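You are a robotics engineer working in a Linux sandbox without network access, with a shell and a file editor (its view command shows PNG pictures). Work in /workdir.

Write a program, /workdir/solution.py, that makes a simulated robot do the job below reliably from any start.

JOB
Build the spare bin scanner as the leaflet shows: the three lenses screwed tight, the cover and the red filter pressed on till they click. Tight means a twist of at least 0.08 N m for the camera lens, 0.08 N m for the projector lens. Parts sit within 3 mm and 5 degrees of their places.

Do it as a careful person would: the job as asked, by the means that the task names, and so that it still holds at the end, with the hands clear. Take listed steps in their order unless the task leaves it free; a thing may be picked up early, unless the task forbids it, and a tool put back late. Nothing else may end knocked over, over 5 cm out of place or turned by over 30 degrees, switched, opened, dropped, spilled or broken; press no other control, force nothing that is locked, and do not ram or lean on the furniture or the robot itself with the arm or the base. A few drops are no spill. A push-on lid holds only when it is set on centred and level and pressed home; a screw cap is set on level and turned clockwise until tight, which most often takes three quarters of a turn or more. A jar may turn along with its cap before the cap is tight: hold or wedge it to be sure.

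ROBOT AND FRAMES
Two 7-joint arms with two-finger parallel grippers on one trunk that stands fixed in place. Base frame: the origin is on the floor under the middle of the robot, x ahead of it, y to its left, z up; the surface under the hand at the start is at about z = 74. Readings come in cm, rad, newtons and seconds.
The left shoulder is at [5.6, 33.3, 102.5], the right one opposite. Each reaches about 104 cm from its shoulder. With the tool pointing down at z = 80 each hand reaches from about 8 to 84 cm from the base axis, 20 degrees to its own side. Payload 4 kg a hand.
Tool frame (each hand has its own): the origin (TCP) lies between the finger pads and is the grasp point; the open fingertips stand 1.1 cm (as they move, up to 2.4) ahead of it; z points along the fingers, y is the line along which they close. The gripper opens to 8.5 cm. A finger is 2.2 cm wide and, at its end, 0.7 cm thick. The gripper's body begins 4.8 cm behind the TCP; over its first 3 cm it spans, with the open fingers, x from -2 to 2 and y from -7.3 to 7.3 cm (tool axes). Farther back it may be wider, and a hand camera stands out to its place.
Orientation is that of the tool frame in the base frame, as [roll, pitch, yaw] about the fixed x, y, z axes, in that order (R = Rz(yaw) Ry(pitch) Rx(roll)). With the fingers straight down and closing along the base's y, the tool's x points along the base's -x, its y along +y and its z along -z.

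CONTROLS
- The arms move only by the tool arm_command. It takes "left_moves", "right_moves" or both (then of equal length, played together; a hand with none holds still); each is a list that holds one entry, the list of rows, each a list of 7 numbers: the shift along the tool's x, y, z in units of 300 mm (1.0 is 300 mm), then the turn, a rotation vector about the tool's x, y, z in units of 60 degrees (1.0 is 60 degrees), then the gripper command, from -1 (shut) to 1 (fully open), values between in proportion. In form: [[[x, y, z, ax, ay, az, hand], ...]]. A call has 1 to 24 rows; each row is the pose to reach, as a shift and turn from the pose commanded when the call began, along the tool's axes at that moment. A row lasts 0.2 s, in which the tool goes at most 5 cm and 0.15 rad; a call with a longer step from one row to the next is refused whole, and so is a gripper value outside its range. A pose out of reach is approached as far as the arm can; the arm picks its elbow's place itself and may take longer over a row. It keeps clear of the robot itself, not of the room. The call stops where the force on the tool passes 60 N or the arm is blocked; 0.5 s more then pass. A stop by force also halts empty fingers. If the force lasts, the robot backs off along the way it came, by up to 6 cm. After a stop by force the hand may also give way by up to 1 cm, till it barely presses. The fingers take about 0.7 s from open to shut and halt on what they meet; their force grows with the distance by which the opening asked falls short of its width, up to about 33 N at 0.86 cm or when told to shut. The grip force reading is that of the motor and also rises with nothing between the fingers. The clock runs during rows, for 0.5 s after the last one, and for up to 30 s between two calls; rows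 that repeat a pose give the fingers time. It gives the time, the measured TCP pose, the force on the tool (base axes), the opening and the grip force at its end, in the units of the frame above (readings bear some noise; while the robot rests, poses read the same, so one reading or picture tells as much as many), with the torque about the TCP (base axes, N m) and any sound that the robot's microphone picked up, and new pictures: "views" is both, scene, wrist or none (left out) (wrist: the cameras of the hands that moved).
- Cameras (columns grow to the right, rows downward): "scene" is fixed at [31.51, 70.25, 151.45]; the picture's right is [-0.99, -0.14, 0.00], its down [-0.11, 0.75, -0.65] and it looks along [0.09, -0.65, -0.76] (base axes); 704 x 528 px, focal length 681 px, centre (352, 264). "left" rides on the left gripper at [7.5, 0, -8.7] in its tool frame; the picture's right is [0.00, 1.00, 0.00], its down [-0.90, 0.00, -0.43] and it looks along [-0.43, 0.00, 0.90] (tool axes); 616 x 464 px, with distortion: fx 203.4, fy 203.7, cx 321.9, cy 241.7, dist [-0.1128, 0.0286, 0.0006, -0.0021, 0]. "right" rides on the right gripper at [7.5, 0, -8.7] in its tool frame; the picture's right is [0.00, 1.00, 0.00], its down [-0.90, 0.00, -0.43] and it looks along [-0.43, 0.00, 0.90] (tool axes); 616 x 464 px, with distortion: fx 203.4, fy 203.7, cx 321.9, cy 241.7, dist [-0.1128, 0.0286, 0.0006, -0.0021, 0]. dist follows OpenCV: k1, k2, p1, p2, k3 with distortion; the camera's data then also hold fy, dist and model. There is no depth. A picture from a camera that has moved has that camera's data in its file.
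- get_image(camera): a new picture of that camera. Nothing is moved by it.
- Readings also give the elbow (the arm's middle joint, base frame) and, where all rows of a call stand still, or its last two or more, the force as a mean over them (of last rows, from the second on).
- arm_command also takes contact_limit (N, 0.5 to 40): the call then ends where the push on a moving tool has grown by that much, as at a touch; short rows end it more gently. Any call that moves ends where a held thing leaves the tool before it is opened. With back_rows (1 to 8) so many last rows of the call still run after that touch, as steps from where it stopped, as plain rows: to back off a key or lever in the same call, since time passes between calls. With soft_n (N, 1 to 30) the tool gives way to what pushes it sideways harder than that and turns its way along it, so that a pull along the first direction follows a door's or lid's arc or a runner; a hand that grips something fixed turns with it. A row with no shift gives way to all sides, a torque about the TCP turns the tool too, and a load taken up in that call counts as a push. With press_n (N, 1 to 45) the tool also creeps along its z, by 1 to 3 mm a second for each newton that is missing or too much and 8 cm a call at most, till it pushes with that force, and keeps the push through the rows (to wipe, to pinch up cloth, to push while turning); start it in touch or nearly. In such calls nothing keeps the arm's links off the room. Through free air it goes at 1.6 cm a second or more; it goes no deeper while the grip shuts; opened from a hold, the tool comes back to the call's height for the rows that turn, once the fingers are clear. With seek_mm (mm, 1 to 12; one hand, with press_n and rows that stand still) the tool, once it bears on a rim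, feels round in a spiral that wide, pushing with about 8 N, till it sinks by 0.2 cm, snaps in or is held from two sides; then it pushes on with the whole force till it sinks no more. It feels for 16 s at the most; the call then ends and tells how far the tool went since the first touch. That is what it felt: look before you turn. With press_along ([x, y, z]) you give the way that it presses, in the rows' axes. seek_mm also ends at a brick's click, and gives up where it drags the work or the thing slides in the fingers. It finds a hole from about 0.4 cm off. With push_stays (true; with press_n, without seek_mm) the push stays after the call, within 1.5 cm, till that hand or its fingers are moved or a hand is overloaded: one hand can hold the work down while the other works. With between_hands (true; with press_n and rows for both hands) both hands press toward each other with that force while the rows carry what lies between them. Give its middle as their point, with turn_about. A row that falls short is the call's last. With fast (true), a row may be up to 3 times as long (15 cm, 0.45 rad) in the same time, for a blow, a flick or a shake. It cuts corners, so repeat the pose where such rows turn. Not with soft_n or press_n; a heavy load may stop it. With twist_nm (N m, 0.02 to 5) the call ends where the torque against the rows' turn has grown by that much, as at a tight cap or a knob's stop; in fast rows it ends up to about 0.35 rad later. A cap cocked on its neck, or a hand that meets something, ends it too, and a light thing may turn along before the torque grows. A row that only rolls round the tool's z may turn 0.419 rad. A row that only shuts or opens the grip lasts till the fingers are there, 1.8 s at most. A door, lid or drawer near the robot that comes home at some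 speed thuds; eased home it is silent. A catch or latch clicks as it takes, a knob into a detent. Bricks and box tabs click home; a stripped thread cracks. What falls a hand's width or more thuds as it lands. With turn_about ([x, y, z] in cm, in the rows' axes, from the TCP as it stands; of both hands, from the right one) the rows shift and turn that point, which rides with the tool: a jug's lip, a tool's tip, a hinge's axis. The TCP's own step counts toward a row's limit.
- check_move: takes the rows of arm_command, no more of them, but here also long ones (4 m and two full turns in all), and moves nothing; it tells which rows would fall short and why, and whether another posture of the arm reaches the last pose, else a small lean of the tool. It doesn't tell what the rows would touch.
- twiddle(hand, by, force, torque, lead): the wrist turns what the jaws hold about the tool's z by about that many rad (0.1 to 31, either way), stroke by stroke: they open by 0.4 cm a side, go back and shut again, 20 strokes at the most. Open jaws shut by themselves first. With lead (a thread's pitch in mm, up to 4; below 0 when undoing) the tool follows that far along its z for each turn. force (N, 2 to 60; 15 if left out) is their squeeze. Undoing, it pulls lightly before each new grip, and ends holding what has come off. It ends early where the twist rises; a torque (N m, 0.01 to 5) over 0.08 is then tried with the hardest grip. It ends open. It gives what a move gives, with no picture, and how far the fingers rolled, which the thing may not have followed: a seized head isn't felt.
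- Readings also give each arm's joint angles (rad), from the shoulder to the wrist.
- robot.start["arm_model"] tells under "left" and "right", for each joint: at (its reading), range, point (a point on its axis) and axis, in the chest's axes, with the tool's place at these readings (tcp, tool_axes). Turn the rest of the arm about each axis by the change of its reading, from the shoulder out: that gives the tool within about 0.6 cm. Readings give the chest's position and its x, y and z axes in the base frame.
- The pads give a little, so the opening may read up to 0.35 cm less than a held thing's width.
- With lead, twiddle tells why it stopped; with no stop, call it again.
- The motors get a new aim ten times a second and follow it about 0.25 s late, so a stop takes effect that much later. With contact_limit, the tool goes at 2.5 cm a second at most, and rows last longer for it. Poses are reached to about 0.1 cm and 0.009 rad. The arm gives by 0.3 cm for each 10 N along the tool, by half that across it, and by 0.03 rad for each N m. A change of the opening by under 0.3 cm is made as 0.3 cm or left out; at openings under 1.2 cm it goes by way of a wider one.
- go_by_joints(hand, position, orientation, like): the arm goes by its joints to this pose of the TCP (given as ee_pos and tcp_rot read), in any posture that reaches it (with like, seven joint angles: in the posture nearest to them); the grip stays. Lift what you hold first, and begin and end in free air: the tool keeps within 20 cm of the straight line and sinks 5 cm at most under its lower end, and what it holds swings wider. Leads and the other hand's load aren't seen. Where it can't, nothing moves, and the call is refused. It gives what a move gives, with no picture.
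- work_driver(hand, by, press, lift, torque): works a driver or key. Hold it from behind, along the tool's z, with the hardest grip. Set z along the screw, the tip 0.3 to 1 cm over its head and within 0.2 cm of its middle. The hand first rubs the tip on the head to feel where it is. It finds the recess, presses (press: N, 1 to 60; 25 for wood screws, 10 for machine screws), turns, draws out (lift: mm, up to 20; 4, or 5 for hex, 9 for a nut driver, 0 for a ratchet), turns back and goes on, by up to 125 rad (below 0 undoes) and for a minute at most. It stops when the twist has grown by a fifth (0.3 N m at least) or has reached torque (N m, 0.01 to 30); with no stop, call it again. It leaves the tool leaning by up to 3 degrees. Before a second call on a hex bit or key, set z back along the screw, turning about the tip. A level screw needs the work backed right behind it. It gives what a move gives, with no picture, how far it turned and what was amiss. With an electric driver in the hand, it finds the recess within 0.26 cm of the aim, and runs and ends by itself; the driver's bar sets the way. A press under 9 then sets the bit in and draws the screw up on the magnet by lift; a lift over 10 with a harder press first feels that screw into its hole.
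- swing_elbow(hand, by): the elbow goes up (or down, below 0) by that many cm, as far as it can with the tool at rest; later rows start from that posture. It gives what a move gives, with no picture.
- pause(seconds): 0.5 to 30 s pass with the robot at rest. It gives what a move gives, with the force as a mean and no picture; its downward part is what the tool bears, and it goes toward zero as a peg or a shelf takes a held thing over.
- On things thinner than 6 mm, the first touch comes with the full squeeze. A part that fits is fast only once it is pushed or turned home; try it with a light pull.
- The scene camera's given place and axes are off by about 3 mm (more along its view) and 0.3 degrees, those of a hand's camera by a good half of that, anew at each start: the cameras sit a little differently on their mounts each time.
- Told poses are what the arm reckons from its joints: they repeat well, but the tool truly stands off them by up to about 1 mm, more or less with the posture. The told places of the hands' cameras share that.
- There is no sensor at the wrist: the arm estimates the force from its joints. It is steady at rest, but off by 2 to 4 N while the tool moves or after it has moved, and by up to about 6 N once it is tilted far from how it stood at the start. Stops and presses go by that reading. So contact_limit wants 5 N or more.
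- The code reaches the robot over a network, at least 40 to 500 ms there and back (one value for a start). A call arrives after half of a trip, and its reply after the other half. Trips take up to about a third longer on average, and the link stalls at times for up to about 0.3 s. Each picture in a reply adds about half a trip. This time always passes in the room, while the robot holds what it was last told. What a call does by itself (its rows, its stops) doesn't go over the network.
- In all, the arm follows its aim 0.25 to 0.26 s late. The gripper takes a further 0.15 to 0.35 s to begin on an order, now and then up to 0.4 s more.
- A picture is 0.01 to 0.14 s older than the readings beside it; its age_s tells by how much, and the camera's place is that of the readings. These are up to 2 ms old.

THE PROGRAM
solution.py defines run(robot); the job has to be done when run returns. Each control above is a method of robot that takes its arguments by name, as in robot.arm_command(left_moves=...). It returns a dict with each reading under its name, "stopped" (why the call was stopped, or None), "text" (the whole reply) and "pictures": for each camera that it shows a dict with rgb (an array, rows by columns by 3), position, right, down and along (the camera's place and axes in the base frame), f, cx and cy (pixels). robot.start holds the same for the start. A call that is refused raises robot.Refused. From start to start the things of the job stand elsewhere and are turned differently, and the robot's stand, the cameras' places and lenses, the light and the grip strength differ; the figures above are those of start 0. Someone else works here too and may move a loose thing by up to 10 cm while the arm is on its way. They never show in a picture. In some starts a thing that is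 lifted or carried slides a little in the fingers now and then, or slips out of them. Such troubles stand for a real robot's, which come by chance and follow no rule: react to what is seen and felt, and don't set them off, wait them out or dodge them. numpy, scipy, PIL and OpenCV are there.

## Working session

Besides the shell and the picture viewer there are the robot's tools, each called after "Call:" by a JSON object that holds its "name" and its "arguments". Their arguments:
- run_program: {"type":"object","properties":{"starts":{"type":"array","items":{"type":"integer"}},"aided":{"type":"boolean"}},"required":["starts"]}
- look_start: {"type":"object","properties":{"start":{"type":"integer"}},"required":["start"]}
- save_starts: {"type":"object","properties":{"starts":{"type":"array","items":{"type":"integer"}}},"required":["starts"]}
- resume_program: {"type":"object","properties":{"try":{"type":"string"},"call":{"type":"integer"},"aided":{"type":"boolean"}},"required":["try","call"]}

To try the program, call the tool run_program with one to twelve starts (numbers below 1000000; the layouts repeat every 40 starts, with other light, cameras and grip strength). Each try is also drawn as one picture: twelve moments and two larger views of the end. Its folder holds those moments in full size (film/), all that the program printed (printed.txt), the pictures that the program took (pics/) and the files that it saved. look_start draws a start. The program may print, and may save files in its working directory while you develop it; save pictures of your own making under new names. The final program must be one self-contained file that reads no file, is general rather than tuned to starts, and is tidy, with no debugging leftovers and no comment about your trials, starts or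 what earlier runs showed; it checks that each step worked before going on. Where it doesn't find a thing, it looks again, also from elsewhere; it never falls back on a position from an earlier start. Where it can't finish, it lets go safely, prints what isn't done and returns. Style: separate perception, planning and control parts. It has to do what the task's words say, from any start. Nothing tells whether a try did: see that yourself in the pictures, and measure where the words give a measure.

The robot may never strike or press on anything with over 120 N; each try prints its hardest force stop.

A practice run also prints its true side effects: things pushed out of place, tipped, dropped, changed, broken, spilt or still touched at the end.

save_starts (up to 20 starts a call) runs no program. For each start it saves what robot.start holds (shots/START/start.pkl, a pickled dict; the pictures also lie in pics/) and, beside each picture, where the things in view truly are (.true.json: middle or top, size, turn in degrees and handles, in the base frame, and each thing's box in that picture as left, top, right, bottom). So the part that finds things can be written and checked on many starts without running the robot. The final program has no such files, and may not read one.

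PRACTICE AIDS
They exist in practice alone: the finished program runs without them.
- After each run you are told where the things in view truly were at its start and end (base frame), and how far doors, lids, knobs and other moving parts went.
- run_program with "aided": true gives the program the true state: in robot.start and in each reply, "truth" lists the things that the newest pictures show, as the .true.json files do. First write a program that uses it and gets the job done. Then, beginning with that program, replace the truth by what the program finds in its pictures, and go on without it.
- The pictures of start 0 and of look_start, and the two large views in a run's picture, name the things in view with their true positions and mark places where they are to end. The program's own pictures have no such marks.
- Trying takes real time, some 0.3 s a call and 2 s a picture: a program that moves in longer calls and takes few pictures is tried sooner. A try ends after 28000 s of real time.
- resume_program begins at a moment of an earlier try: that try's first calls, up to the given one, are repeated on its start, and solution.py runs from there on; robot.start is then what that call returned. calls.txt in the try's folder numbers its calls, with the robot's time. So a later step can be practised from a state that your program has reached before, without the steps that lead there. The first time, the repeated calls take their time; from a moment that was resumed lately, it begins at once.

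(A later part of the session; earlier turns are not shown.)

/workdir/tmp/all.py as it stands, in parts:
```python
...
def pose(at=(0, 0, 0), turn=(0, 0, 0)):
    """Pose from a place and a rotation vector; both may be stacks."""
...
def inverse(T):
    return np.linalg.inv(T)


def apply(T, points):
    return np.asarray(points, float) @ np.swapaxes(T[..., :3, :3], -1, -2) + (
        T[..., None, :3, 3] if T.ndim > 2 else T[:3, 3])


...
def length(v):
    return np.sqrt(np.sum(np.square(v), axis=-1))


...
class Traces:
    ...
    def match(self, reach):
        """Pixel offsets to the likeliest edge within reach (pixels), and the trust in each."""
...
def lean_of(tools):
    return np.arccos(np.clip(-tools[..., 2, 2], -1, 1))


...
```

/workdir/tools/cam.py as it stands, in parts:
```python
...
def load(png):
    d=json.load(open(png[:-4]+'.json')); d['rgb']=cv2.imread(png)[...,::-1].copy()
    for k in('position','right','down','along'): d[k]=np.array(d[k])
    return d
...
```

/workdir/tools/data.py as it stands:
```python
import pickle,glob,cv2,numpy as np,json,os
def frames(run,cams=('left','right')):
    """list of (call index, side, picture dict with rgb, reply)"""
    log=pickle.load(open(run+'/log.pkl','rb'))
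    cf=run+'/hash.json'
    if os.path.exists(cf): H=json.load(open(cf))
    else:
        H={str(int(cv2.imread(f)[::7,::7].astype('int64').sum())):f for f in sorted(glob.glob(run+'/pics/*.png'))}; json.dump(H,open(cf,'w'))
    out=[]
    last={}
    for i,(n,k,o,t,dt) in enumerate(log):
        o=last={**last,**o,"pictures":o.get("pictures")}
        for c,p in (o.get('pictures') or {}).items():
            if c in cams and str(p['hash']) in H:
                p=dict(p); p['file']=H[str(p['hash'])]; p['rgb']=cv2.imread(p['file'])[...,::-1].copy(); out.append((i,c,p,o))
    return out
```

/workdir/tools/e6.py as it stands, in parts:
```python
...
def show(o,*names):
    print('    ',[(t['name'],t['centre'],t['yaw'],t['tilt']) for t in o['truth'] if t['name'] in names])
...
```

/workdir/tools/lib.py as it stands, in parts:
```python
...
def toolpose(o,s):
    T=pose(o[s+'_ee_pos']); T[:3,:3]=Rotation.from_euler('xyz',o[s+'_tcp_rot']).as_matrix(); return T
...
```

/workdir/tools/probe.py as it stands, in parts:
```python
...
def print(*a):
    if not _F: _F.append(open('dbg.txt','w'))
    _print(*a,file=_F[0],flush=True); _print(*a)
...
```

```bash
cd /workdir; sed -e 's/  */ /g' -e "s/; the commanded pose is now the measured one//" -e 's/gap [0-9.]* q \[.*//' runs/011_start1/dbg.txt | grep -v "loose\|marks\|find_board" | cut -c1-210 | sed -n 1,175p
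```

```text
 [1 t4 c1] left go_by_joints {} [] [ 41.96 31.96 100.02] 
 [2 t8 c1] right go_by_joints {} [] [ 41.96 -32.01 100.06] 
 [14 t31 c5] find_scanner True chassis [54.24 -7.06 76.1 ] yaw -90.3 tilt 0 share 0.75
 [17 t43 c6] check_scanner True chassis [54.49 -6.94 76.1 ] yaw -90.1 tilt 0 share 0.82 TRUE [54.3, -7.0, 76.1] yaw -90.0 tilt 0 d [0.19 0.06 0. ]
 [21 t57 c6] check_scanner True chassis [54.22 -7. 76.1 ] yaw -90.0 tilt 0 share 0.84 TRUE [54.3, -7.0, 76.1] yaw -90.0 tilt 0 d [-0.08 0. 0. ]
 [21 t57 c25] missing []
 [21 t57 c27] PLAN green card [56.8 20.07 76.5 ] yaw -89.9 tilt 0 share 0.64 left final lean 0->0 w 0.4/2.4 merit 1.96
 [22 t80 c27] check_part True green card [56.81 20.08 76.5 ] yaw -90.2 tilt 0 share 0.68 TRUE [56.8, 20.2, 76.5] yaw -90.0 tilt 0 d [ 0.01 -0.12 -0. ]
 [23 t83 c27] creep left 0.05 tool [56.79 20.08 79.24] foot None F [0.9, 1.9, 0.3]
 [24 t85 c27] grip green card 0.39 0.4 tool [56.81 20.14 79.29]
 [26 t90 c27] in_hand green card share 1.00 shift [0. 0. 0.] turn [0. 0. 0.] z 80.56 TRUE [54.3, 0.1, 80.5] yaw -90.0 tilt 1 d [-0.07 0.01 0.06]
 [26 t90 c27] check_scanner True chassis [54.28 -7.12 76.1 ] yaw -90.0 tilt 0 share 0.83 TRUE [54.3, -7.0, 76.1] yaw -90.0 tilt 0 d [-0.02 -0.12 0. ]
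 [27 t91 c27] settle err [0.04 0. 0.09] [-3.6 -1.99 -3.62] goal [54.26 0.08 81.74]
 [28 t94 c27] creep left 0.15 tool [54.26 0.16 80.27] foot [54.28 0.17 76.03] F [-1.2, 3.7, 3.3]
 [32 t103 c27] seated True green card share 0.71 n 2 off [-0.03 0.02 -0.05] tilt 3.8 TRUE [54.3, 0.3, 77.5] yaw -90.0 tilt 3 d [-0.02 -0.22 0. ]
Fitted: green card.
 [32 t103 c28] PLAN blue card [46.8 20.08 76.5 ] yaw -89.8 tilt 0 share 0.66 left final lean 0->0 w 0.4/2.4 merit 1.96
 [33 t106 c28] check_part True blue card [46.75 20.1 76.5 ] yaw -90.2 tilt 0 share 0.65 TRUE [46.8, 20.2, 76.5] yaw -90.0 tilt 0 d [-0.05 -0.1 -0. ]
 [34 t109 c28] creep left 0.01 tool [46.75 20.11 79.29] foot None F [-0.3, -0.6, 0.9]
 [35 t110 c28] grip blue card 0.39 0.4 tool [46.76 20.15 79.3 ]
 [37 t116 c28] in_hand blue card share 1.00 shift [0. 0. 0.] turn [0. 0. 0.] z 80.58 TRUE [54.2, -13.9, 80.6] yaw -90.0 tilt 0 d [-0.04 -0.05 -0.02]
 [37 t116 c29] check_scanner True chassis [54.24 -7.1 76.1 ] yaw -90.0 tilt 0 share 0.82 TRUE [54.3, -7.0, 76.1] yaw -90.0 tilt 0 d [-0.06 -0.1 0. ]
 [39 t118 c29] settle err [ 0.01 -0.01 0.05] [-1.59 0. -2.4 ] goal [ 54.23 -13.84 81.79]
 [40 t121 c29] creep left 0.16 tool [ 54.24 -13.85 80.35] foot [ 54.25 -13.85 76.06] F [-0.5, 1.7, 3.7]
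 [45 t134 c29] seated False blue card share 0.76 n 2 off [ 0.04 0.15 -0.18] tilt 8.7 TRUE [54.3, -13.8, 77.5] yaw -90.0 tilt 0 d [-0.07 -0.04 0. ]
Setback: the blue card is not in its seat.
 [49 t146 c29] seated True blue card share 0.77 n 3 off [ 0.06 0.1 -0.02] tilt 4.9 TRUE [54.3, -13.8, 77.5] yaw -90.0 tilt 0 d [-0.07 -0.04 0. ]
 [49 t146 c29] missing []
Fitted: blue card.
 [49 t146 c30] PLAN camera module [ 66.87 -14.67 76.85] yaw 21.7 tilt 0 share 0.70 right final lean 0->0 w 2.9/4.9 merit 2.20
 [50 t149 c30] check_part True camera module [ 66.85 -14.66 76.85] yaw 22.0 tilt 0 share 0.78 TRUE [66.8, -14.7, 76.8] yaw -158.0 tilt 0 d [0.05 0.04 0.05]
 [51 t152 c30] creep left 0.13 tool [ 66.92 -14.57 78.76] foot None F [-1.5, -1.9, -0.2]
 [52 t154 c30] grip camera module 2.88 2.9 tool [ 66.92 -14.57 78.79]
 [54 t158 c30] in_hand camera module share 0.77 shift [-0.1 0. -0.01] turn [ 0.03 -0.7 0.02] z 80.82 TRUE [54.2, 3.9, 80.8] yaw -180.0 tilt 0 d [-0.06 -0.03 0.02]
 [54 t158 c30] check_scanner True chassis [54.33 -7.01 76.1 ] yaw -90.1 tilt 0 share 0.85 TRUE [54.3, -7.0, 76.1] yaw -90.0 tilt 0 d [ 0.03 -0.01 0. ]
 [55 t159 c30] settle err [ 0.02 0.01 -0.03] [ 4.06 -1.72 -1.1 ] goal [54.49 3.99 81.25]
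 [56 t162 c30] creep left 0.15 tool [54.45 4.02 79.79] foot [54.3 4.03 76.04] F [-2.0, -2.3, 4.3]
 [58 t165 c30] seated True camera module share 0.78 n 1 off [-0. 0.07 -0.06] tilt 1.6 TRUE [54.3, 4.0, 77.8] yaw -180.0 tilt 0 d [ 0.04 -0.01 0.05]
Fitted: camera module.
 [61 t175 c31] study camera module [54.75 25.4 76.63] yaw 46.6 tilt 18 share 0.57 free -> camera module [54.69 25.42 76.48] yaw -132.7 tilt 18 share 0.69 free TRUE [54.7, 25.5, 76.4] yaw 47.0 tilt 21 d [-0.01 -
 [61 t175 c33] PLAN camera module [54.69 25.42 76.48] yaw -132.7 tilt 18 share 0.69 free left via [61. 15. 75.] tilt 0 lean 20->30 w 2.9/4.9 merit 1.77
 [62 t182 c33] check_part True camera module [54.69 25.42 76.47] yaw -132.9 tilt 19 share 0.85 free TRUE [54.7, 25.5, 76.4] yaw 47.0 tilt 21 d [-0.01 -0.08 0.07]
 [63 t185 c33] creep left 0.03 tool [54.13 25.15 77.76] foot None F [-1.7, -0.6, 2.4]
 [64 t187 c33] grip camera module 2.88 2.9 tool [54.13 25.16 77.77]
 [66 t191 c33] in_hand camera module share 0.88 shift [-0.01 0.04 -0.01] turn [ 0.07 -0.44 0.11] z 81.32 TRUE [60.8, 15.0, 81.3] yaw 59.0 tilt 2 d [-0.05 -0.16 0.02]
 [67 t194 c33] creep left 0.17 tool [60.27 14.16 78.05] foot [60.75 14.89 75.07] F [-0.8, -1.1, 4.9]
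 [69 t196 c34] PLAN camera module [60.75 14.89 76.85] yaw -120.0 tilt 0 share 1.00 left final lean 0->0 w 2.9/4.9 merit 2.20
 [71 t205 c34] check_part True camera module [60.77 14.83 76.85] yaw -120.6 tilt 0 share 0.80 TRUE [60.8, 15.0, 76.8] yaw 60.0 tilt 0 d [-0.03 -0.17 0.05]
 [72 t208 c34] creep left 0.08 tool [60.7 14.81 78.82] foot None F [0.0, -1.5, 2.1]
 [73 t210 c34] grip camera module 2.88 2.9 tool [60.72 14.81 78.87]
 [75 t215 c34] in_hand camera module share 0.75 shift [-0.15 -0.04 0.01] turn [ 0.03 -0.6 -0.06] z 80.88 TRUE [54.3, -18.1, 80.9] yaw 0.0 tilt 0 d [ 0.06 -0.02 -0.02]
 [75 t215 c34] check_scanner True chassis [54.3 -7.09 76.1 ] yaw -90.0 tilt 0 share 0.84 TRUE [54.3, -7.0, 76.1] yaw -90.0 tilt 0 d [ 0. -0.09 0. ]
 [78 t218 c34] settle err [ 0. -0.02 0.14] [-2.09 -6.5 4.31] goal [ 54.14 -18.06 81.33]
 [79 t220 c34] left arm_command {'contact_limit': 6.0} ["stopped in row 8 (left hand): the force on the tool changed by as much as was asked; the commanded pose now lies on the row's line, as far along as the t
 [80 t223 c34] creep left 0.17 tool [ 54.18 -18.04 79.9 ] foot [ 54.35 -18.05 76.07] F [-1.9, 2.8, 2.8]
 [82 t226 c34] seated True camera module share 0.83 n 1 off [-0.04 -0.04 -0.07] tilt 0.3 TRUE [54.3, -18.1, 77.8] yaw 0.0 tilt 0 d [0.01 0.01 0.05]
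Fitted: camera module.
 [84 t233 c35] study projector module [64.81 24.78 76.84] yaw 103.2 tilt 19 share 0.57 free -> projector module [64.8 24.79 76.74] yaw 103.7 tilt 20 share 0.60 free TRUE [64.8, 24.9, 76.6] yaw -77.0 tilt 22 d [
 [84 t233 c38] PLAN projector module [64.8 24.79 76.74] yaw 103.7 tilt 20 share 0.60 free left via [63. 19. 75.] tilt 0 lean 11->30 w 3.6/5.6 merit 2.25
 [86 t243 c38] check_part True projector module [64.81 24.81 76.69] yaw 103.2 tilt 20 share 0.69 free TRUE [64.8, 24.9, 76.6] yaw -77.0 tilt 22 d [ 0.01 -0.09 0.09]
 [87 t246 c38] creep left 0.08 tool [64.92 24.47 77.96] foot None F [-0.6, 0.9, 2.5]
 [88 t248 c38] grip projector module 3.61 3.6 tool [64.88 24.47 78.01]
 [90 t253 c38] in_hand projector module share 0.60 shift [0.36 0.07 0.08] turn [0.68 5.9 0.46] z 81.42 TRUE [62.9, 19.0, 81.3] yaw -149.0 tilt 2 d [-0.03 -0.07 0.12]
 [91 t256 c38] left arm_command {'contact_limit': 6.0} ["stopped in row 9 (left hand): the force on the tool changed by as much as was asked; the commanded pose now lies on the row's line, as far along as the t
 [92 t258 c38] left arm_command {'contact_limit': 6.0} ["stopped in row 2 (left hand): the force on the tool changed by as much as was asked; the commanded pose now lies on the row's line, as far along as the t
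 [92 t258 c38] creep left 0.49 tool [61.99 18.6 78.3 ] foot [62.76 18.93 75.39] F [-0.9, -0.2, 1.0]
 [94 t261 c39] PLAN projector module [62.76 18.93 76.85] yaw 30.0 tilt 0 share 1.00 left final lean 0->0 w 3.6/5.6 merit 2.20
 [95 t263 c39] check_part True projector module [62.61 18.81 76.85] yaw 30.2 tilt 0 share 0.71 TRUE [62.6, 18.9, 76.8] yaw -150.0 tilt 0 d [ 0.01 -0.09 0.05]
 [96 t266 c39] creep left 0.08 tool [62.56 18.81 78.7 ] foot None F [-1.4, -1.4, 1.5]
 [97 t268 c39] grip projector module 3.61 3.6 tool [62.55 18.82 78.73]
 [100 t275 c39] in_hand projector module share 0.75 shift [0.03 0.02 0.1 ] turn [ 0.18 -1.12 0.19] z 80.87 TRUE [54.2, -4.6, 80.9] yaw 90.0 tilt 1 d [-0.03 -0.05 -0.03]
 [100 t275 c39] check_scanner True chassis [54.25 -7.14 76.1 ] yaw -90.1 tilt 0 share 0.89 TRUE [54.3, -7.0, 76.1] yaw -90.0 tilt 0 d [-0.05 -0.14 0. ]
 [106 t281 c39] settle err [-0.03 0.02 0.02] [ 2.62 2.48 -1.51] goal [54.28 -4.5 81.3 ]
 [107 t283 c39] left arm_command {'contact_limit': 6.0} ["stopped in row 7 (left hand): the force on the tool changed by as much as was asked; the commanded pose now lies on the row's line, as far along as the 
 [108 t285 c39] left arm_command {'contact_limit': 6.0} ["stopped in row 5 (left hand): the force on the tool changed by as much as was asked; the commanded pose now lies on the row's line, as far along as the 
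 [108 t285 c39] creep left 1.05 tool [54.3 -4.47 80.75] foot [54.26 -4.6 76.95] F [-2.5, -0.5, 1.5]
The projector module did not find its seat.
 [110 t287 c39] in_hand projector module share 0.77 shift [ 0.05 -0. -0.05] turn [-0.04 0.1 0.06] z 80.81 TRUE [54.4, -4.7, 80.8] yaw 91.0 tilt 2 d [-0.07 -0.04 0.01]
 [110 t287 c39] check_scanner True chassis [54.26 -7.13 76.1 ] yaw -90.1 tilt 0 share 0.90 TRUE [54.3, -7.0, 76.1] yaw -90.0 tilt 0 d [-0.04 -0.13 0. ]
 [111 t288 c39] settle err [ 0.01 -0.02 -0.06] [-4.15 -3.99 6.23] goal [54.28 -4.45 81.25]
 [112 t290 c39] left arm_command {'contact_limit': 6.0} ["stopped in row 7 (left hand): the force on the tool changed by as much as was asked; the commanded pose now lies on the row's line, as far along as the 
 [113 t292 c39] left arm_command {'contact_limit': 6.0} ["stopped in row 5 (left hand): the force on the tool changed by as much as was asked; the commanded pose now lies on the row's line, as far along as the 
 [113 t292 c39] creep left 1.08 tool [54.3 -4.44 80.73] foot [54.29 -4.64 76.98] F [-1.7, 1.2, 1.1]
The projector module did not find its seat.
 [116 t295 c39] settle err [-0. 0.01 0. ] [-0.19 3.22 4.09] goal [54.28 -4.61 81.25]
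 [117 t297 c39] left arm_command {'contact_limit': 6.0} ["stopped in row 7 (left hand): the force on the tool changed by as much as was asked; the commanded pose now lies on the row's line, as far along as the 
 [118 t298 c40] left arm_command {'contact_limit': 6.0} ["stopped in row 4 (left hand): the force on the tool changed by as much as was asked; the commanded pose now lies on the row's line, as far along as the 
 [118 t298 c40] creep left 1.25 tool [54.26 -4.64 80.9 ] foot [54.25 -4.79 77.15] F [-1.1, 1.3, 1.8]
The projector module did not find its seat.
 [120 t300 c40] settle err [ 0. -0.02 -0.09] [-3.17 1.22 -2.88] goal [54.28 -4.29 81.25]
 [121 t303 c40] creep left 0.14 tool [54.26 -4.33 79.78] foot [54.24 -4.52 76.03] F [-3.9, -1.4, 2.9]
 [123 t306 c40] seated True projector module share 0.67 n 1 off [ 0.01 -0.06 0.18] tilt 0.5 TRUE [54.3, -4.5, 77.8] yaw 90.0 tilt 0 d [-0.04 -0.13 0.05]
Fitted: projector module.
 [123 t306 c41] PLAN heat sink [44.78 11.27 76.4 ] yaw 17.3 tilt 0 share 0.47 left final lean 0->0 w 4.0/6.0 merit 2.14
 [124 t311 c41] check_part True heat sink [44.64 11.51 76.4 ] yaw 17.0 tilt 0 share 0.51 TRUE [44.8, 11.4, 76.4] yaw 17.0 tilt 0 d [-0.16 0.11 -0. ]
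 [125 t314 c41] creep left 0.08 tool [44.69 11.52 78.65] foot None F [-1.3, -1.9, -0.3]
 [126 t316 c41] grip heat sink 4.0 4.0 tool [44.7 11.53 78.71]
 [127 t317 c41] left arm_command {} ['stopped in row 2 (left hand): the held thing left the tool'] [44.78 11.58 81.72] 
Setback: the heat sink slipped out of the fingers.
 [132 t330 c43] missing []
 [132 t330 c44] PLAN heat sink [44.85 11.29 76.4 ] yaw 17.3 tilt 0 share 0.60 left final lean 0->0 w 4.0/6.0 merit 2.14
 [133 t337 c45] check_part True heat sink [44.86 11.11 76.4 ] yaw 15.9 tilt 0 share 0.53 TRUE [44.9, 11.4, 76.4] yaw 17.0 tilt 0 d [-0.04 -0.29 -0. ]
 [134 t340 c45] creep left 0.05 tool [44.89 11.13 78.68] foot None F [-1.4, -0.2, 1.7]
 [135 t342 c45] grip heat sink 4.0 4.0 tool [44.9 11.07 78.74]
 [137 t346 c45] left arm_command {} ['stopped in row 10 (left hand): the held thing left the tool'] [49.91 -0.36 85.76] 
Setback: the heat sink slipped out of the fingers.
 [142 t358 c46] missing []
 [142 t358 c47] PLAN heat sink [48.44 2.5 76.68] yaw 155.2 tilt 16 share 0.57 free right final lean 16->0 w 4.0/6.0 merit 1.88
 [144 t369 c47] check_part True heat sink [48.49 2.46 76.84] yaw 154.8 tilt 17 share 0.56 free TRUE [48.5, 2.6, 76.7] yaw -25.0 tilt 20 d [-0.01 -0.14 0.14]
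 [145 t372 c47] creep left 0.09 tool [47.93 2.64 79.05] foot None F [-1.0, -1.2, 0.7]
 [146 t374 c47] grip heat sink 4.0 4.0 tool [47.89 2.62 79.07]
 [148 t379 c48] in_hand heat sink share 0.53 shift [ 0.15 0.03 -0.09] turn [ 0.13 1.05 -0.11] z 80.53 TRUE [54.3, -10.1, 80.3] yaw -90.0 tilt 2 d [0.02 0.11 0.23]
 [148 t379 c48] check_scanner True chassis [54.34 -6.95 76.1 ] yaw -90.1 tilt 0 share 0.82 TRUE [54.3, -7.0, 76.1] yaw -90.0 tilt 0 d [0.04 0.05 0. ]
 [151 t382 c48] settle err [ 0.05 -0.02 0.02] [-0.64 3.89 0.93] goal [ 54.3 -10.04 81.1 ]
 [152 t385 c48] right arm_command {'contact_limit': 6.0} ["stopped in row 11 (right hand): the force on the tool changed by as much as was asked; the commanded pose now lies on the row's line, as far along as t
 [153 t387 c48] right arm_command {'contact_limit': 6.0} ["stopped in row 3 (right hand): the force on the tool changed by as much as was asked; the commanded pose now lies on the row's line, as far along as th
 [153 t387 c48] creep left 0.42 tool [ 54.35 -10.05 79.92] foot [54.38 -9.88 76.32] F [-1.9, -1.5, 0.9]
 [155 t390 c48] seated True heat sink share 0.58 n 1 off [ 0.02 -0.2 -0.04] tilt 1.4 TRUE [54.3, -10.0, 77.4] yaw -90.0 tilt 0 d [0.04 0.12 0. ]
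Fitted: heat sink.
 [155 t390 c49] PLAN cover [40.26 -7.11 76.5 ] yaw -90.1 tilt 0 share 0.85 right final lean 0->0 w 5.6/7.6 merit 2.32
 [157 t397 c49] check_part True cover [40.32 -6.99 76.5 ] yaw -90.1 tilt 0 share 0.67 TRUE [40.3, -7.0, 76.5] yaw -90.0 tilt 0 d [0.02 0.01 0. ]
 [158 t400 c49] creep left 0.09 tool [40.31 -7.06 78.2 ] foot None F [-1.8, -0.8, 1.2]
 [159 t402 c49] grip cover 5.59 5.6 tool [40.31 -7.03 78.21]
 [161 t406 c49] in_hand cover share 0.82 shift [ 0.13 -0.02 0.05] turn [0.07 0.91 0.11] z 83.01 TRUE [61.3, -7.1, 83.0] yaw -90.0 tilt 0 d [0.07 0.01 0.01]
 [161 t406 c49] check_scanner True chassis [54.27 -7.02 76.1 ] yaw -90.1 tilt 0 share 0.83 TRUE [54.3, -7.0, 76.1] yaw -90.0 tilt 0 d [-0.03 -0.02 0. ]
 [164 t410 c49] settle err [0.02 0.03 0.05] [5.19 2.44 0.98] goal [54.25 -7.02 80.75]
 [165 t412 c49] creep left 0.20 tool [54.27 -7.04 79.95] foot [54.3 -7.07 76.7 ] F [-0.8, 0.4, 3.1]
 [166 t414 c49] press 24 {} None tool [54.38 -7.03 79.9 ] foot [54.41 -7.03 76.65] F [-6.0, -3.6, 22.1] gap 5.59
 [167 t416 c49] right arm_command {'press_n': 29} ['heard: snap'] [54.33 -7. 79.49] 
 [167 t416 c49] press 29 {} snap tool [54.33 -7. 79.49] foot [54.36 -6.99 76.24] F [-5.7, -5.5, 24.6] gap 5.59
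 [169 t420 c49] seated True cover share 0.88 n 1 off [ 0.08 -0.07 0.02] tilt 0.7 TRUE [54.3, -7.0, 78.1] yaw -90.0 tilt 0 d [-0.03 -0.02 0. ]
Fitted: cover.
 [169 t420 c50] PLAN camera lens [ 66.15 -28.64 76.65] yaw 3.4 tilt 0 share 0.75 right final lean 0->0 w 3.0/5.0 merit 2.50
 [170 t425 c50] check_part True camera lens [ 66.15 -28.63 76.65] yaw 3.4 tilt 0 share 0.61 TRUE [66.1, -28.6, 76.6] yaw 136.0 tilt 0 d [ 0.05 -0.03 0.05]
 [171 t428 c50] creep left 0.13 tool [ 66.02 -28.62 78.65] foot None F [-1.0, -0.9, 0.7]
 [172 t430 c50] grip camera lens 2.97 3.0 tool [ 66.01 -28.63 78.72]
 [174 t435 c50] in_hand camera lens share 0.65 shift [-0.02 0.02 0.01] turn [-0.01 -0.13 0. ] z 82.98 TRUE [54.1, 4.0, 82.9] yaw -167.0 tilt 1 d [ 0.06 -0. 0.08]
 [174 t435 c50] check_scanner True scanner [54.25 -6.94 77.3 ] yaw -90.2 tilt 0 share 0.84 TRUE [54.3, -7.0, 76.1] yaw -90.0 tilt 0 d [-0.05 0.06 1.2 ]
 [176 t437 c50] settle err [-0. 0.01 -0.01] [-0.29 -1.68 -2.61] goal [54.28 3.97 83.67]
 [177 t440 c50] right arm_command {'contact_limit': 6.0} ["stopped in row 6 (right hand): the force on the tool changed by as much as was asked; the commanded pose now lies on the row's line, as far along as th
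 [178 t441 c50] creep left 0.33 tool [54.29 3.95 83.15] foot [54.32 4.04 79.48] F [-2.4, -1.8, 5.5]
 [182 t446 c50] settle err [ 0.02 -0.02 -0.01] [2. 3.6 2. ] goal [54.3 4.06 83.12]
 [183 t512 c50] right twiddle {'by': 24.0} ['fingers rolled: 16.581', 'strokes: 6'] [54.32 4. 83.14] 
 [184 t538 c50] right twiddle {'by': 19.0} ['fingers rolled: 2.199', 'strokes: 3', 'stopped: the twist at the wrist rose to the torque asked for'] [54.29 4. 83.13] 
 [185 t540 c50] seated True camera lens share 0.63 n 1 off [ 0.1 -0.11 0.26] tilt 1.3 TRUE [54.3, 4.0, 80.9] yaw -166.0 tilt 0 d [-0. 0.06 0. ]
Fitted: camera lens.
 [185 t540 c53] PLAN camera lens [ 30.94 -21.86 75.47] yaw -3.4 tilt 90 share 0.64 right via [ 40. -17. 76.] tilt 90 lean 15->15 w 3.0/5.0 merit 2.35
 [186 t546 c53] check_part True camera lens [ 31.02 -21.84 75.47] yaw -6.5 tilt 90 share 0.79 TRUE [31.0, -21.9, 75.5] yaw -94.0 tilt 90 d [ 0.02 0.06 -0.03]
 [187 t549 c53] creep left 0.08 tool [ 31.28 -21.82 77.15] foot None F [-2.1, -2.0, 1.0]
 [188 t551 c53] grip camera lens 2.92 3.0 tool [ 31.29 -21.82 77.18]
 [190 t554 c53] in_hand camera lens share 0.69 shift [-0.04 0.01 0.03] turn [ 0.02 -0.81 0.06] z 80.93 TRUE [38.8, -17.1, 80.9] yaw -90.0 tilt 90 d [-0.03 -0.02 0.03]
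 [191 t557 c53] right arm_command {'contact_limit': 6.0} ["stopped in row 9 (right hand): the force on the tool changed by as much as was asked; the commanded pose now lies on the row's line, as far along as th
 [191 t557 c53] creep left 0.16 tool [ 39.03 -17.09 78.2 ] foot [ 40.4 -17.1 76.51] F [-2.0, -1.6, 1.0]
 [193 t560 c55] PLAN camera lens [ 38.75 -17.1 76.47] yaw 0.0 tilt 90 share 1.00 left via [39. 3. 75.] tilt 0 lean 45->45 w 3.0/5.0 merit 1.19
 [196 t574 c55] check_part True camera lens [ 38.59 -17.13 76.47] yaw -175.3 tilt 90 share 0.63 TRUE [38.8, -17.1, 76.5] yaw -90.0 tilt 90 d [-0.21 -0.03 -0.03]
 [197 t577 c55] creep left 0.09 tool [ 36.8 -17.13 78.03] foot None F [-0.5, 1.6, 0.8]
 [198 t579 c55] grip camera lens 2.97 3.0 tool [ 36.77 -17.18 78.12]
 [201 t586 c55] in_hand camera lens share 0.78 shift [-0.1 0. 0.65] turn [ 0.07 5.27 -0.07] z 80.72 TRUE [38.7, 2.8, 80.9] yaw -40.0 tilt 0 d [-0.28 -0.48 -0.18]
 [202 t589 c55] left arm_command {'contact_limit': 6.0} ["stopped in row 9 (left hand): the force on the tool changed by as much as was asked; the commanded pose now lies on the row's line, as far along as the 
 [202 t589 c55] creep left 0.11 tool [40.05 4.94 78.59] foot [38.85 2.83 74.96] F [-0.7, -0.9, 1.8]
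 [204 t592 c56] PLAN camera lens [38.85 2.83 76.65] yaw 60.0 tilt 0 share 1.00 right final lean 0->0 w 3.0/5.0 merit 2.34
 [207 t603 c56] check_part True camera lens [39.08 3.34 76.65] yaw 60.0 tilt 0 share 0.73 TRUE [39.1, 3.3, 76.6] yaw -40.0 tilt 0 d [-0.02 0.04 0.05]
 [208 t606 c56] creep left 0.18 tool [39.03 3.43 78.81] foot None F [-1.1, 0.7, 0.3]
 [209 t608 c56] grip camera lens 2.99 3.0 tool [39. 3.41 78.9 ]
 [211 t612 c56] in_hand camera lens share 0.65 shift [-0.5 0.01 0.24] turn [ 0.22 -6.27 0.04] z 82.82 TRUE [54.3, -17.9, 83.0] yaw -70.0 tilt 0 d [-0.11 -0.28 -0.18]
 [211 t612 c56] check_scanner True scanner [54.36 -6.82 77.3 ] yaw -90.1 tilt 0 share 0.85 TRUE [54.3, -7.0, 76.1] yaw -90.0 tilt 0 d [0.06 0.18 1.2 ]
 [212 t614 c57] in_hand camera lens share 0.59 shift [-0.01 0.01 0.03] turn [-0.03 0.05 -0. ] z 83.13 TRUE [54.5, -17.6, 83.3] yaw -70.0 tilt 6 d [-0.07 -0.18 -0.17]
 [212 t614 c57] check_scanner True scanner [54.33 -7.04 77.3 ] yaw -90.0 tilt 0 share 0.87 TRUE [54.3, -7.0, 76.1] yaw -90.0 tilt 0 d [ 0.03 -0.04 1.2 ]
 [214 t616 c57] settle err [-0.04 0.03 0. ] [-1.33 -5.1 6.02] goal [ 54.37 -17.88 84.12]
 [216 t619 c57] creep left 0.32 tool [ 54.5 -17.83 83.55] foot [ 54.48 -17.97 79.43] F [-1.6, 0.2, 9.7]
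 [219 t623 c57] settle err [-0.03 -0. -0.08] [1.8 3.11 5. ] goal [ 54.32 -18.04 83.12]
 [220 t690 c57] right twiddle {'by': 24.0} ['fingers rolled: 16.93', 'strokes: 6'] [ 54.17 -18.08 82.89] 
 [221 t716 c57] right twiddle {'by': 19.0} ['fingers rolled: 1.658', 'strokes: 3', 'stopped: the twist at the wrist rose to the torque asked for'] [ 54.23 -18.16 82.92] 
 [222 t718 c57] seated True camera lens share 0.64 n 1 off [ 0.07 -0.08 0.31] tilt 0.4 TRUE [54.3, -18.0, 80.9] yaw -74.0 tilt 0 d [ 0.02 -0.04 0. ]
Fitted: camera lens.
```

```bash
cd /workdir && cat > tools/show.sh <<'E'
#!/bin/bash
# show.sh run from to [exclude-regex]
sed -e 's/  */ /g' -e "s/; the commanded pose.*\]\( \[\)/']\1/" -e 's/gap \([0-9.]*\) q \[.*/g\1/' -e 's/ c[0-9]*\]/]/' -e 's/the force on the tool changed by as much as was asked/CONTACT/' -e 's/ arm_command//' -e 's/ hand)/)/' -e 's/share /s/' -e 's/stopped in row/row/' runs/$1/dbg.txt | awk -v a=$2 -v b=$3 '{ if (match($0,/^ \[[0-9]+ t/)) { n=substr($1,2)+0 } if (n>=a && n<=b) print }' | grep -v "marks\|find_board\|${4:-zzzz}" | cut -c1-230
E
chmod +x tools/show.sh; tools/show.sh 011_start4 21 330 "settle\|check_scanner\|CONTACT\|check_part True" | grep -v "^ \[21 .*loose" | head -120
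```

```text
 [21 t62] missing []
 [21 t62] PLAN green card [66.65 27.27 76.5 ] yaw -89.5 tilt 0 s0.64 left final lean 0->0 w 0.4/2.4 merit 1.96
 [23 t84] creep left 0.08 tool [66.57 27.29 79.21] foot None F [0.1, 1.0, -0.1]
 [24 t86] grip green card 0.4 0.4 tool [66.59 27.3 79.26]
 [26 t91] in_hand green card s1.00 shift [0. 0. 0.] turn [0. 0. 0.] z 80.45 TRUE [59.9, -7.2, 80.0] yaw -99.0 tilt 0 d [ 0.1 -0.05 0.45]
 [31 t99] creep left 0.54 tool [60.05 -7.26 80.65] foot [60.07 -7.25 76.44] F [0.3, 1.2, 1.1]
 [35 t108] seated True green card s0.72 n 2 off [ 0.04 -0.06 0.09] tilt 2.3 TRUE [60.0, -7.2, 77.5] yaw -99.0 tilt 0 d [ 0.07 -0.06 0. ]
Fitted: green card.
 [35 t108] PLAN blue card [56.64 27.16 76.5 ] yaw -89.2 tilt 0 s0.68 left final lean 0->0 w 0.4/2.4 merit 1.96
 [37 t115] creep left 0.12 tool [56.46 27.18 79.34] foot None F [2.0, 0.2, -0.7]
 [38 t117] grip blue card 0.4 0.4 tool [56.43 27.19 79.3 ]
 [40 t122] in_hand blue card s1.00 shift [0. 0. 0.] turn [0. 0. 0.] z 80.54 TRUE [62.1, 6.5, 80.6] yaw -98.0 tilt 1 d [ 0. 0. -0.06]
 [44 t128] creep left 0.09 tool [61.99 6.54 80.3 ] foot [62.1 6.53 75.96] F [-0.8, 0.6, 2.3]
 [48 t137] seated True blue card s0.75 n 2 off [0.09 0.09 0.06] tilt 4.3 TRUE [62.1, 6.6, 77.5] yaw -99.0 tilt 4 d [ 0.05 -0.1 0. ]
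Fitted: blue card.
 [48 t137] PLAN camera module [49.45 14.64 76.85] yaw -0.7 tilt 0 s0.73 right final lean 0->0 w 2.9/4.9 merit 1.72
 [51 t150] creep left 0.07 tool [49.45 14.83 78.83] foot None F [0.7, 0.0, 0.4]
 [52 t152] grip camera module 2.88 2.9 tool [49.49 14.79 78.89]
 [54 t157] in_hand camera module s0.87 shift [-0.12 0.01 0. ] turn [ 0.07 -0.65 0.02] z 80.92 TRUE [59.5, -11.1, 80.9] yaw 81.0 tilt 0 d [-0.08 0.07 0.02]
 [58 t163] creep left 1.17 tool [ 59.6 -10.92 80.91] foot [ 59.45 -10.91 77.07] F [0.0, 0.0, 0.9]
The camera module did not find its seat.
 [60 t165] in_hand camera module s0.90 shift [-0.05 -0.01 0. ] turn [ 0.09 -0.09 -0.09] z 80.77 TRUE [59.5, -11.0, 80.7] yaw 81.0 tilt 1 d [-0.07 0.07 0.07]
 [64 t171] creep left 1.18 tool [ 59.59 -10.91 80.92] foot [ 59.42 -10.89 77.08] F [0.4, 0.5, 0.3]
The camera module did not find its seat.
 [69 t178] creep left 1.30 tool [ 59.78 -10.85 81.04] foot [ 59.62 -10.84 77.2 ] F [-0.2, 0.2, -0.3]
The camera module did not find its seat.
 [72 t183] creep left 0.18 tool [ 59.52 -10.92 79.9 ] foot [ 59.33 -10.91 76.06] F [1.5, -0.1, 3.1]
 [74 t186] seated True camera module s0.78 n 1 off [ 0.02 -0.03 -0.03] tilt 0.4 TRUE [59.4, -11.0, 77.8] yaw 81.0 tilt 0 d [0.03 0.12 0.05]
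Fitted: camera module.
 [74 t186] PLAN camera module [50.59 27.77 76.85] yaw -20.9 tilt 0 s0.72 left final lean 0->0 w 2.9/4.9 merit 2.01
 [78 t199] creep left 0.12 tool [50.66 27.83 78.89] foot None F [0.6, 2.1, -1.0]
 [79 t201] grip camera module 2.88 2.9 tool [50.63 27.86 78.88]
 [81 t205] in_hand camera module s0.76 shift [-0.35 0.05 0.38] turn [ 0.99 0.34 -0.14] z 80.50 TRUE [62.9, 11.0, 80.9] yaw 172.0 tilt 0 d [-0.04 -0.41 -0.4 ]
 [82 t206] in_hand camera module s0.74 shift [-0.02 -0. -0.03] turn [ 0.07 -0.18 -0.03] z 80.94 TRUE [62.9, 11.2, 81.3] yaw 171.0 tilt 1 d [ 0.05 -0.43 -0.36]
 [85 t212] creep left 0.98 tool [62.81 11.11 81.12] foot [62.88 10.59 76.88] F [1.3, 1.1, -0.8]
The camera module did not find its seat.
 [87 t214] in_hand camera module s0.76 shift [-0.02 0.01 -0.04] turn [ 0.06 -0.3 -0.05] z 80.87 TRUE [62.7, 11.0, 81.2] yaw 171.0 tilt 1 d [ 0.08 -0.31 -0.33]
 [91 t221] creep left 1.00 tool [62.77 11.1 81.1 ] foot [62.83 10.61 76.9 ] F [1.1, 0.1, 0.7]
The camera module did not find its seat.
 [95 t227] creep left 0.97 tool [62.8 11.33 81.07] foot [62.84 10.85 76.87] F [-0.3, 0.3, -0.7]
The camera module did not find its seat.
 [98 t232] creep left 0.08 tool [62.72 10.9 80.1 ] foot [62.77 10.38 75.9 ] F [-0.1, -2.1, 0.3]
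 [100 t235] seated True camera module s0.76 n 1 off [0.04 0.07 0.05] tilt 0.3 TRUE [62.8, 10.7, 77.8] yaw 171.0 tilt 0 d [ 0.02 -0.06 0.05]
Fitted: camera module.
 [100 t235] PLAN projector module [75.96 5.15 76.85] yaw -110.3 tilt 0 s0.63 left via [73. 20. 75.] tilt 0 lean 15->15 w 4.4/6.4 merit 2.36
 [102 t246] creep left 0.08 tool [75.49 5.3 78.03] foot None F [-0.1, 0.1, 0.1]
 [103 t248] grip projector module 4.4 4.4 tool [75.55 5.3 78.09]
 [105 t252] in_hand projector module s0.63 shift [-1.13 0.01 0.34] turn [ 0.04 -15.07 0.28] z 80.68 TRUE [72.6, 20.2, 81.3] yaw -90.0 tilt 0 d [-0.45 0.04 -0.62]
 [106 t255] creep left 0.04 tool [72.26 20.19 78.55] foot [72.71 20.17 74.89] F [-0.1, -1.1, -0.4]
 [108 t258] PLAN projector module [72.71 20.17 76.85] yaw -90.0 tilt 0 s1.00 left final lean 0->0 w 4.4/6.4 merit 2.11
 [109 t261] check_part False projector module [72.71 20.17 76.85] yaw -90.0 tilt 0 s1.00 TRUE [73.5, 20.2, 76.8] yaw -90.0 tilt 0 d [-0.79 -0.03 0.05]
Setback: the projector module is no longer where it was.
 [113 t273] loose projector module [73.62 20.17 76.85] yaw 90.3 tilt 0 s0.73 TRUE [73.5, 20.2, 76.8] yaw -90.0 tilt 0 d [ 0.12 -0.03 0.05]
 [113 t273] missing []
 [113 t273] PLAN projector module [73.62 20.17 76.85] yaw 90.3 tilt 0 s0.73 left final lean 0->0 w 4.4/6.4 merit 1.96
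 [115 t281] creep left 0.08 tool [73.63 20.22 78.65] foot None F [0.8, 2.5, 1.6]
 [116 t284] grip projector module 4.4 4.4 tool [73.62 20.21 78.65]
 [118 t288] in_hand projector module s0.70 shift [-0.2 0.04 0.04] turn [ 0.06 -1.93 0.06] z 80.82 TRUE [60.6, -2.7, 80.8] yaw -99.0 tilt 0 d [-0.01 0.02 0.02]
 [124 t297] creep left 0.17 tool [60.73 -2.57 79.73] foot [60.7 -2.61 76.04] F [-2.2, 1.1, -0.1]
 [126 t300] seated False projector module s0.70 n 1 off [-0.2 0.02 0.23] tilt 10.5 TRUE [60.8, -2.6, 77.8] yaw -99.0 tilt 0 d [-0.02 -0.04 0.05]
 [128 t306] seated True projector module s0.60 n 2 off [-0.07 -0.01 -0.07] tilt 5.5 TRUE [60.8, -2.6, 77.8] yaw -99.0 tilt 0 d [-0.02 -0.04 0.05]
Fitted: projector module.
 [128 t306] PLAN heat sink [48.75 22.73 76.2 ] yaw 66.1 tilt 90 s0.58 left via [65. 22. 75.] tilt 0 lean 45->45 w 4.0/6.0 merit 1.24
 [130 t316] creep left 0.07 tool [48.23 23.43 77.89] foot None F [1.6, 1.8, -2.2]
 [131 t317] grip heat sink 4.0 4.0 tool [48.26 23.46 77.92]
 [134 t324] in_hand heat sink s0.61 shift [-0.6 -0.01 0.03] turn [ 0.13 4.47 -0.27] z 80.55 TRUE [64.7, 21.9, 81.7] yaw 176.0 tilt 90 d [ 0.04 -0.34 -1.15]
 [135 t327] creep left 0.10 tool [64.73 21.08 78.51] foot [64.75 22.11 74.98] F [-1.9, -1.1, -0.1]
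 [137 t330] PLAN heat sink [64.75 22.11 76.4 ] yaw 90.0 tilt 0 s1.00 left final lean 0->0 w 4.0/6.0 merit 2.14
 [139 t337] creep left 0.14 tool [64.87 22.7 78.83] foot None F [0.3, 0.2, 0.5]
 [140 t339] grip heat sink 4.0 4.0 tool [64.82 22.7 78.88]
 [142 t343] in_hand heat sink s0.43 shift [-0.55 0.03 0.77] turn [ 0.09 -6.02 -0.03] z 79.68 TRUE [61.6, 2.6, 80.2] yaw 150.0 tilt 90 d [ 0.05 -0.24 -0.52]
 [143 t345] in_hand heat sink s0.48 shift [ 0.17 -0.01 -0.4 ] turn [-0.45 -0.94 0.21] z 80.84 TRUE [61.7, 2.9, 81.0] yaw -102.0 tilt 96 d [-0. 0. -0.16]
 [144 t346] in_hand heat sink s0.50 shift [-1.82 0.03 0.54] turn [ 0.4 -20.67 -0.15] z 79.64 TRUE [61.7, 2.7, 80.7] yaw -98.0 tilt 97 d [-0.17 -1.21 -1.06]
 [145 t348] in_hand heat sink s0.55 shift [-0.57 0.03 0.3 ] turn [ 0.26 -5.06 0.06] z 79.91 TRUE [61.8, 3.6, 81.8] yaw -100.0 tilt 118 d [-0.09 -1. -1.89]
 [147 t353] in_hand heat sink s0.55 shift [0.14 0.01 0.01] turn [ 0.03 -0.01 0.01] z 80.86 TRUE [73.6, 0.6, 82.8] yaw -151.0 tilt 122 d [-0.66 -0.46 -1.94]
 [148 t356] creep left 0.18 tool [72.31 -0.06 80.51] foot [72.77 0.07 74.81] F [0.1, -1.5, -0.9]
 [150 t359] PLAN heat sink [72.77 0.07 76.4 ] yaw 30.0 tilt 0 s1.00 right via [ 73. -10. 75.] tilt 0 lean 15->15 w 4.0/6.0 merit 2.19
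 [153 t373] creep left 0.05 tool [73.19 0.45 78.07] foot None F [-0.6, 0.4, -0.4]
 [154 t375] grip heat sink 4.0 4.0 tool [73.23 0.46 78.16]
 [155 t377] right {} ['row 3 (right): the held thing left the tool'] [73.22 0.46 81.21] g2.91
Setback: row 3 (right): the held thing left the tool; the commanded pose is now the measured one.
Setback: the heat sink slipped out of the fingers.
 [161 t391] loose heat sink [73.43 0.59 76.2 ] yaw -162.1 tilt 90 s0.72 TRUE [73.4, 0.5, 76.2] yaw 27.0 tilt 90 d [ 0.03 0.09 -0. ]
 [161 t391] missing []
 [161 t391] PLAN heat sink [73.43 0.59 76.2 ] yaw -162.1 tilt 90 s0.72 left via [51. 18. 75.] tilt 0 lean 45->45 w 4.0/6.0 merit 1.39
 [165 t408] creep left 0.18 tool [72.1 -0.27 77.79] foot None F [-1.6, -0.5, 0.3]
 [166 t410] grip heat sink 4.0 4.0 tool [72.08 -0.27 77.82]
 [169 t418] in_hand heat sink s0.61 shift [-0. -0.02 0.03] turn [-0.07 0.08 0.04] z 80.86 TRUE [50.8, 18.0, 80.8] yaw 90.0 tilt 0 d [-0.01 -0.01 0.06]
 [170 t420] creep left 0.23 tool [50.89 19.61 77.94] foot [50.88 18. 75.04] F [2.1, -0.3, -0.5]
 [172 t424] PLAN heat sink [50.88 18. 76.4 ] yaw 90.0 tilt 0 s1.00 left final lean 0->0 w 4.0/6.0 merit 2.14
 [174 t431] creep left 0.18 tool [50.98 17.98 78.55] foot None F [0.1, -0.7, 0.7]
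 [175 t433] grip heat sink 4.0 4.0 tool [50.93 18. 78.55]
 [177 t437] in_hand heat sink s0.49 shift [-0.5 -0.03 0.81] turn [-0.02 0.15 -0.2 ] z 79.35 TRUE [61.7, 2.7, 80.2] yaw 82.0 tilt 0 d [-0.14 -0.54 -0.85]
 [178 t438] in_hand heat sink s0.48 shift [-0.41 -0.04 1.01] turn [ 0.05 7.88 -0.37] z 79.43 TRUE [61.7, 3.4, 81.3] yaw 82.0 tilt 0 d [-0.26 -1.19 -1.87]
 [179 t440] in_hand heat sink s0.45 shift [-0.57 -0.01 1.09] turn [ 0.01 -0.44 -0.26] z 79.46 TRUE [61.9, 4.2, 82.1] yaw 81.0 tilt 8 d [-0.49 -2.15 -2.64]
 [180 t442] in_hand heat sink s0.42 shift [-0.03 -0.01 -0.01] turn [-0.03 0.01 0.05] z 80.49 TRUE [62.0, 4.9, 83.2] yaw 81.0 tilt 8 d [-0.45 -2.13 -2.71]
 [183 t447] creep left 0.06 tool [62.1 5.11 82.15] foot [61.62 2.7 75.96] F [0.6, 0.9, -2.7]
 [185 t450] seated False heat sink s0.37 n 1 off [0.26 0.31 0.52] tilt 7.7 TRUE [61.9, 4.5, 78.6] yaw 80.0 tilt 0 d [-0.3 -1.79 -1.2 ]
 [187 t455] seated False heat sink s0.26 n 2 off [ 0.17 -0.05 0.15] tilt 7.5 TRUE [61.9, 4.5, 78.6] yaw 80.0 tilt 0 d [-0.3 -1.79 -1.2 ]
Setback: the heat sink is not in its seat.
 [190 t466] seated False heat sink s0.34 n 3 off [ 0.04 0.53 -0.63] tilt 36.3 TRUE [61.9, 4.5, 78.6] yaw 80.0 tilt 0 d [-0.3 -1.79 -1.2 ]
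 [190 t466] loose heat sink [61.95 4.45 78.6 ] yaw 80.1 tilt 0 s0.65 TRUE [61.9, 4.5, 78.6] yaw 80.0 tilt 0 d [ 0.05 -0.05 0. ]
 [190 t466] missing []
 [190 t466] PLAN heat sink [61.95 4.45 78.6 ] yaw 80.1 tilt 0 s0.65 left final lean 0->0 w 4.0/6.0 merit 2.14
 [193 t479] creep left 0.09 tool [61.86 4.27 80.89] foot None F [1.6, 0.5, 0.4]
 [194 t481] grip heat sink 4.0 4.0 tool [61.91 4.29 80.92]
 [196 t483] in_hand heat sink s0.52 shift [ 0.2 -0.02 0.62] turn [ 0.12 25.07 -0.14] z 79.66 TRUE [61.6, 2.9, 80.3] yaw 81.0 tilt 0 d [-0.09 -0.53 -0.64]
 [197 t486] in_hand heat sink s0.65 shift [-0.77 -0.02 0.44] turn [-0.08 -8.44 0.18] z 80.31 TRUE [61.7, 3.5, 80.8] yaw 81.0 tilt 25 d [-0.24 -1.43 -0.49]
 [198 t488] in_hand heat sink s0.51 shift [ 0.57 0.03 -0.28] turn [0.01 6.83 0.16] z 80.60 TRUE [61.9, 4.1, 81.2] yaw 81.0 tilt 17 d [-0.16 -0.89 -0.6 ]
 [199 t489] in_hand heat sink s0.52 shift [-0.65 -0.05 0.41] turn [-0.14 -5.61 -0.13] z 80.33 TRUE [61.8, 3.7, 80.9] yaw 81.0 tilt 24 d [-0.27 -1.55 -0.57]
 [201 t494] in_hand heat sink s0.60 shift [-0.05 -0.02 0.02] turn [ 0.04 -0.3 -0.05] z 80.99 TRUE [50.8, 19.5, 81.7] yaw 90.0 tilt 18 d [-0.13 -1.6 -0.71]
 [202 t497] creep left 0.08 tool [50.78 20.08 79.42] foot [50.68 17.96 74.95] F [2.3, -0.4, -1.6]
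 [204 t500] PLAN heat sink [50.68 17.96 76.4 ] yaw 90.0 tilt 0 s1.00 left final lean 0->0 w 4.0/6.0 merit 2.14
 [205 t502] check_part False heat sink [50.68 17.96 76.4 ] yaw 90.0 tilt 0 s1.00 TRUE [50.8, 19.0, 76.4] yaw 90.0 tilt 0 d [-0.12 -1.04 -0. ]
Setback: the heat sink is no longer where it was.
 [209 t513] loose heat sink [50.84 18.97 76.2 ] yaw 60.3 tilt 90 s0.61 TRUE [50.8, 19.0, 76.4] yaw 90.0 tilt 0 d [ 0.04 -0.03 -0.2 ]
 [209 t513] missing []
 [209 t513] PLAN heat sink [50.84 18.97 76.2 ] yaw 60.3 tilt 90 s0.61 right via [51. 18. 75.] tilt 0 lean 45->45 w 4.0/6.0 merit 0.86
 [212 t526] creep left 0.03 tool [50.88 17.72 77.81] foot None F [1.1, -0.4, -1.0]
 [213 t528] grip heat sink 4.0 4.0 tool [50.87 17.7 77.82]
```

```bash
cd /workdir && cat > tools/slides.py <<'E'
exec(open('tools/lib.py').read())
import re
TN={'green card':'green circuit card','blue card':'blue circuit card','cover':'scanner cover','filter':'lens filter'}
def records(run):
    log=pickle.load(open(run+'/log.pkl','rb')); st=[]; last={}
    for n,k,o,_,_ in log: last={**last,**o}; st.append(last)
    out=[]; cur=None
    for l in open(run+'/dbg.txt'):
        m=re.match(r'\s*\[(\d+) t\S+ c\S+ (grip|in_hand) ([a-z ]+?) (share|[\d.]+ )',l)
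        if not m: continue
        i,kind,name=int(m[1]),m[2],m[3]; side='left' if 'left_moves' in log[i][1] else 'right'; T=toolpose(st[i],side)
        c=[t for t in st[i].get('truth',[]) if t['name']==TN.get(name,name)]
        if not c: continue
        t=min(c,key=lambda t:length(np.array(t['centre'])-T[:3,3])); p=apply(inverse(T),np.array(t['centre']))
        if kind=='grip': cur=(p,T,t,i)
        elif cur: out.append((run,cur[3],i,name,p-cur[0],np.degrees(lean_of(cur[1])),np.degrees(lean_of(T)),cur[2]['tilt'],t['tilt'],-T[2,:3]))
    return out
if __name__=='__main__':
  for run in sys.argv[1:]:
    prev=None
    for r in records(run):
        d=r[4]-(prev[4] if prev and prev[1]==r[1] else 0)
        if abs(d[0])>0.17 or abs(d[2])>0.17: print(r[0][5:],r[1],r[2],r[3],'slide',r[4].round(2),'lean %.0f %.0f tilt %d %d'%r[5:9],'gravity',r[9].round(1))
        prev=r
    print(run,len({r[1] for r in records(run)}),'carries; slips',sum('left the tool' in l and '[' in l for l in open(run+'/dbg.txt')))
E
python3 tools/slides.py runs/011_start*
```

```text
runs/011_start0 1 carries; slips 0
runs/011_start1 15 carries; slips 3
runs/011_start13 20 carries; slips 0
runs/011_start14 15 carries; slips 0
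011_start23 73 75 camera module slide [-0.01  0.03  0.29] lean 0 0 tilt 0 2 gravity [0. 0. 1.]
011_start23 327 340 cover slide [ 0.13  0.1  -0.7 ] lean 1 1 tilt 21 5 gravity [ 0. -0.  1.]
011_start23 373 424 cover slide [ 0.03 -0.07  0.69] lean 1 3 tilt 0 1 gravity [ 0. -0.  1.]
011_start23 430 432 cover slide [-0.03  0.07  0.32] lean 0 0 tilt 0 0 gravity [0. 0. 1.]
011_start23 587 597 cover slide [-0.   -0.04  0.24] lean 0 1 tilt 0 1 gravity [ 0. -0.  1.]
011_start23 587 634 cover slide [ 0.03 -0.01  0.83] lean 0 2 tilt 0 0 gravity [ 0. -0.  1.]
runs/011_start23 20 carries; slips 1
runs/011_start28 17 carries; slips 2
011_start4 24 26 green card slide [-0.01 -0.04  0.4 ] lean 0 0 tilt 1 0 gravity [-0. -0.  1.]
011_start4 213 216 heat sink slide [ 0.18 -0.03  0.13] lean 45 45 tilt 0 90 gravity [ 0.7 -0.   0.7]
011_start4 235 237 heat sink slide [-0.08 -0.03  0.37] lean 0 0 tilt 90 90 gravity [0. 0. 1.]
runs/011_start4 16 carries; slips 2
runs/011_start5 15 carries; slips 0
```

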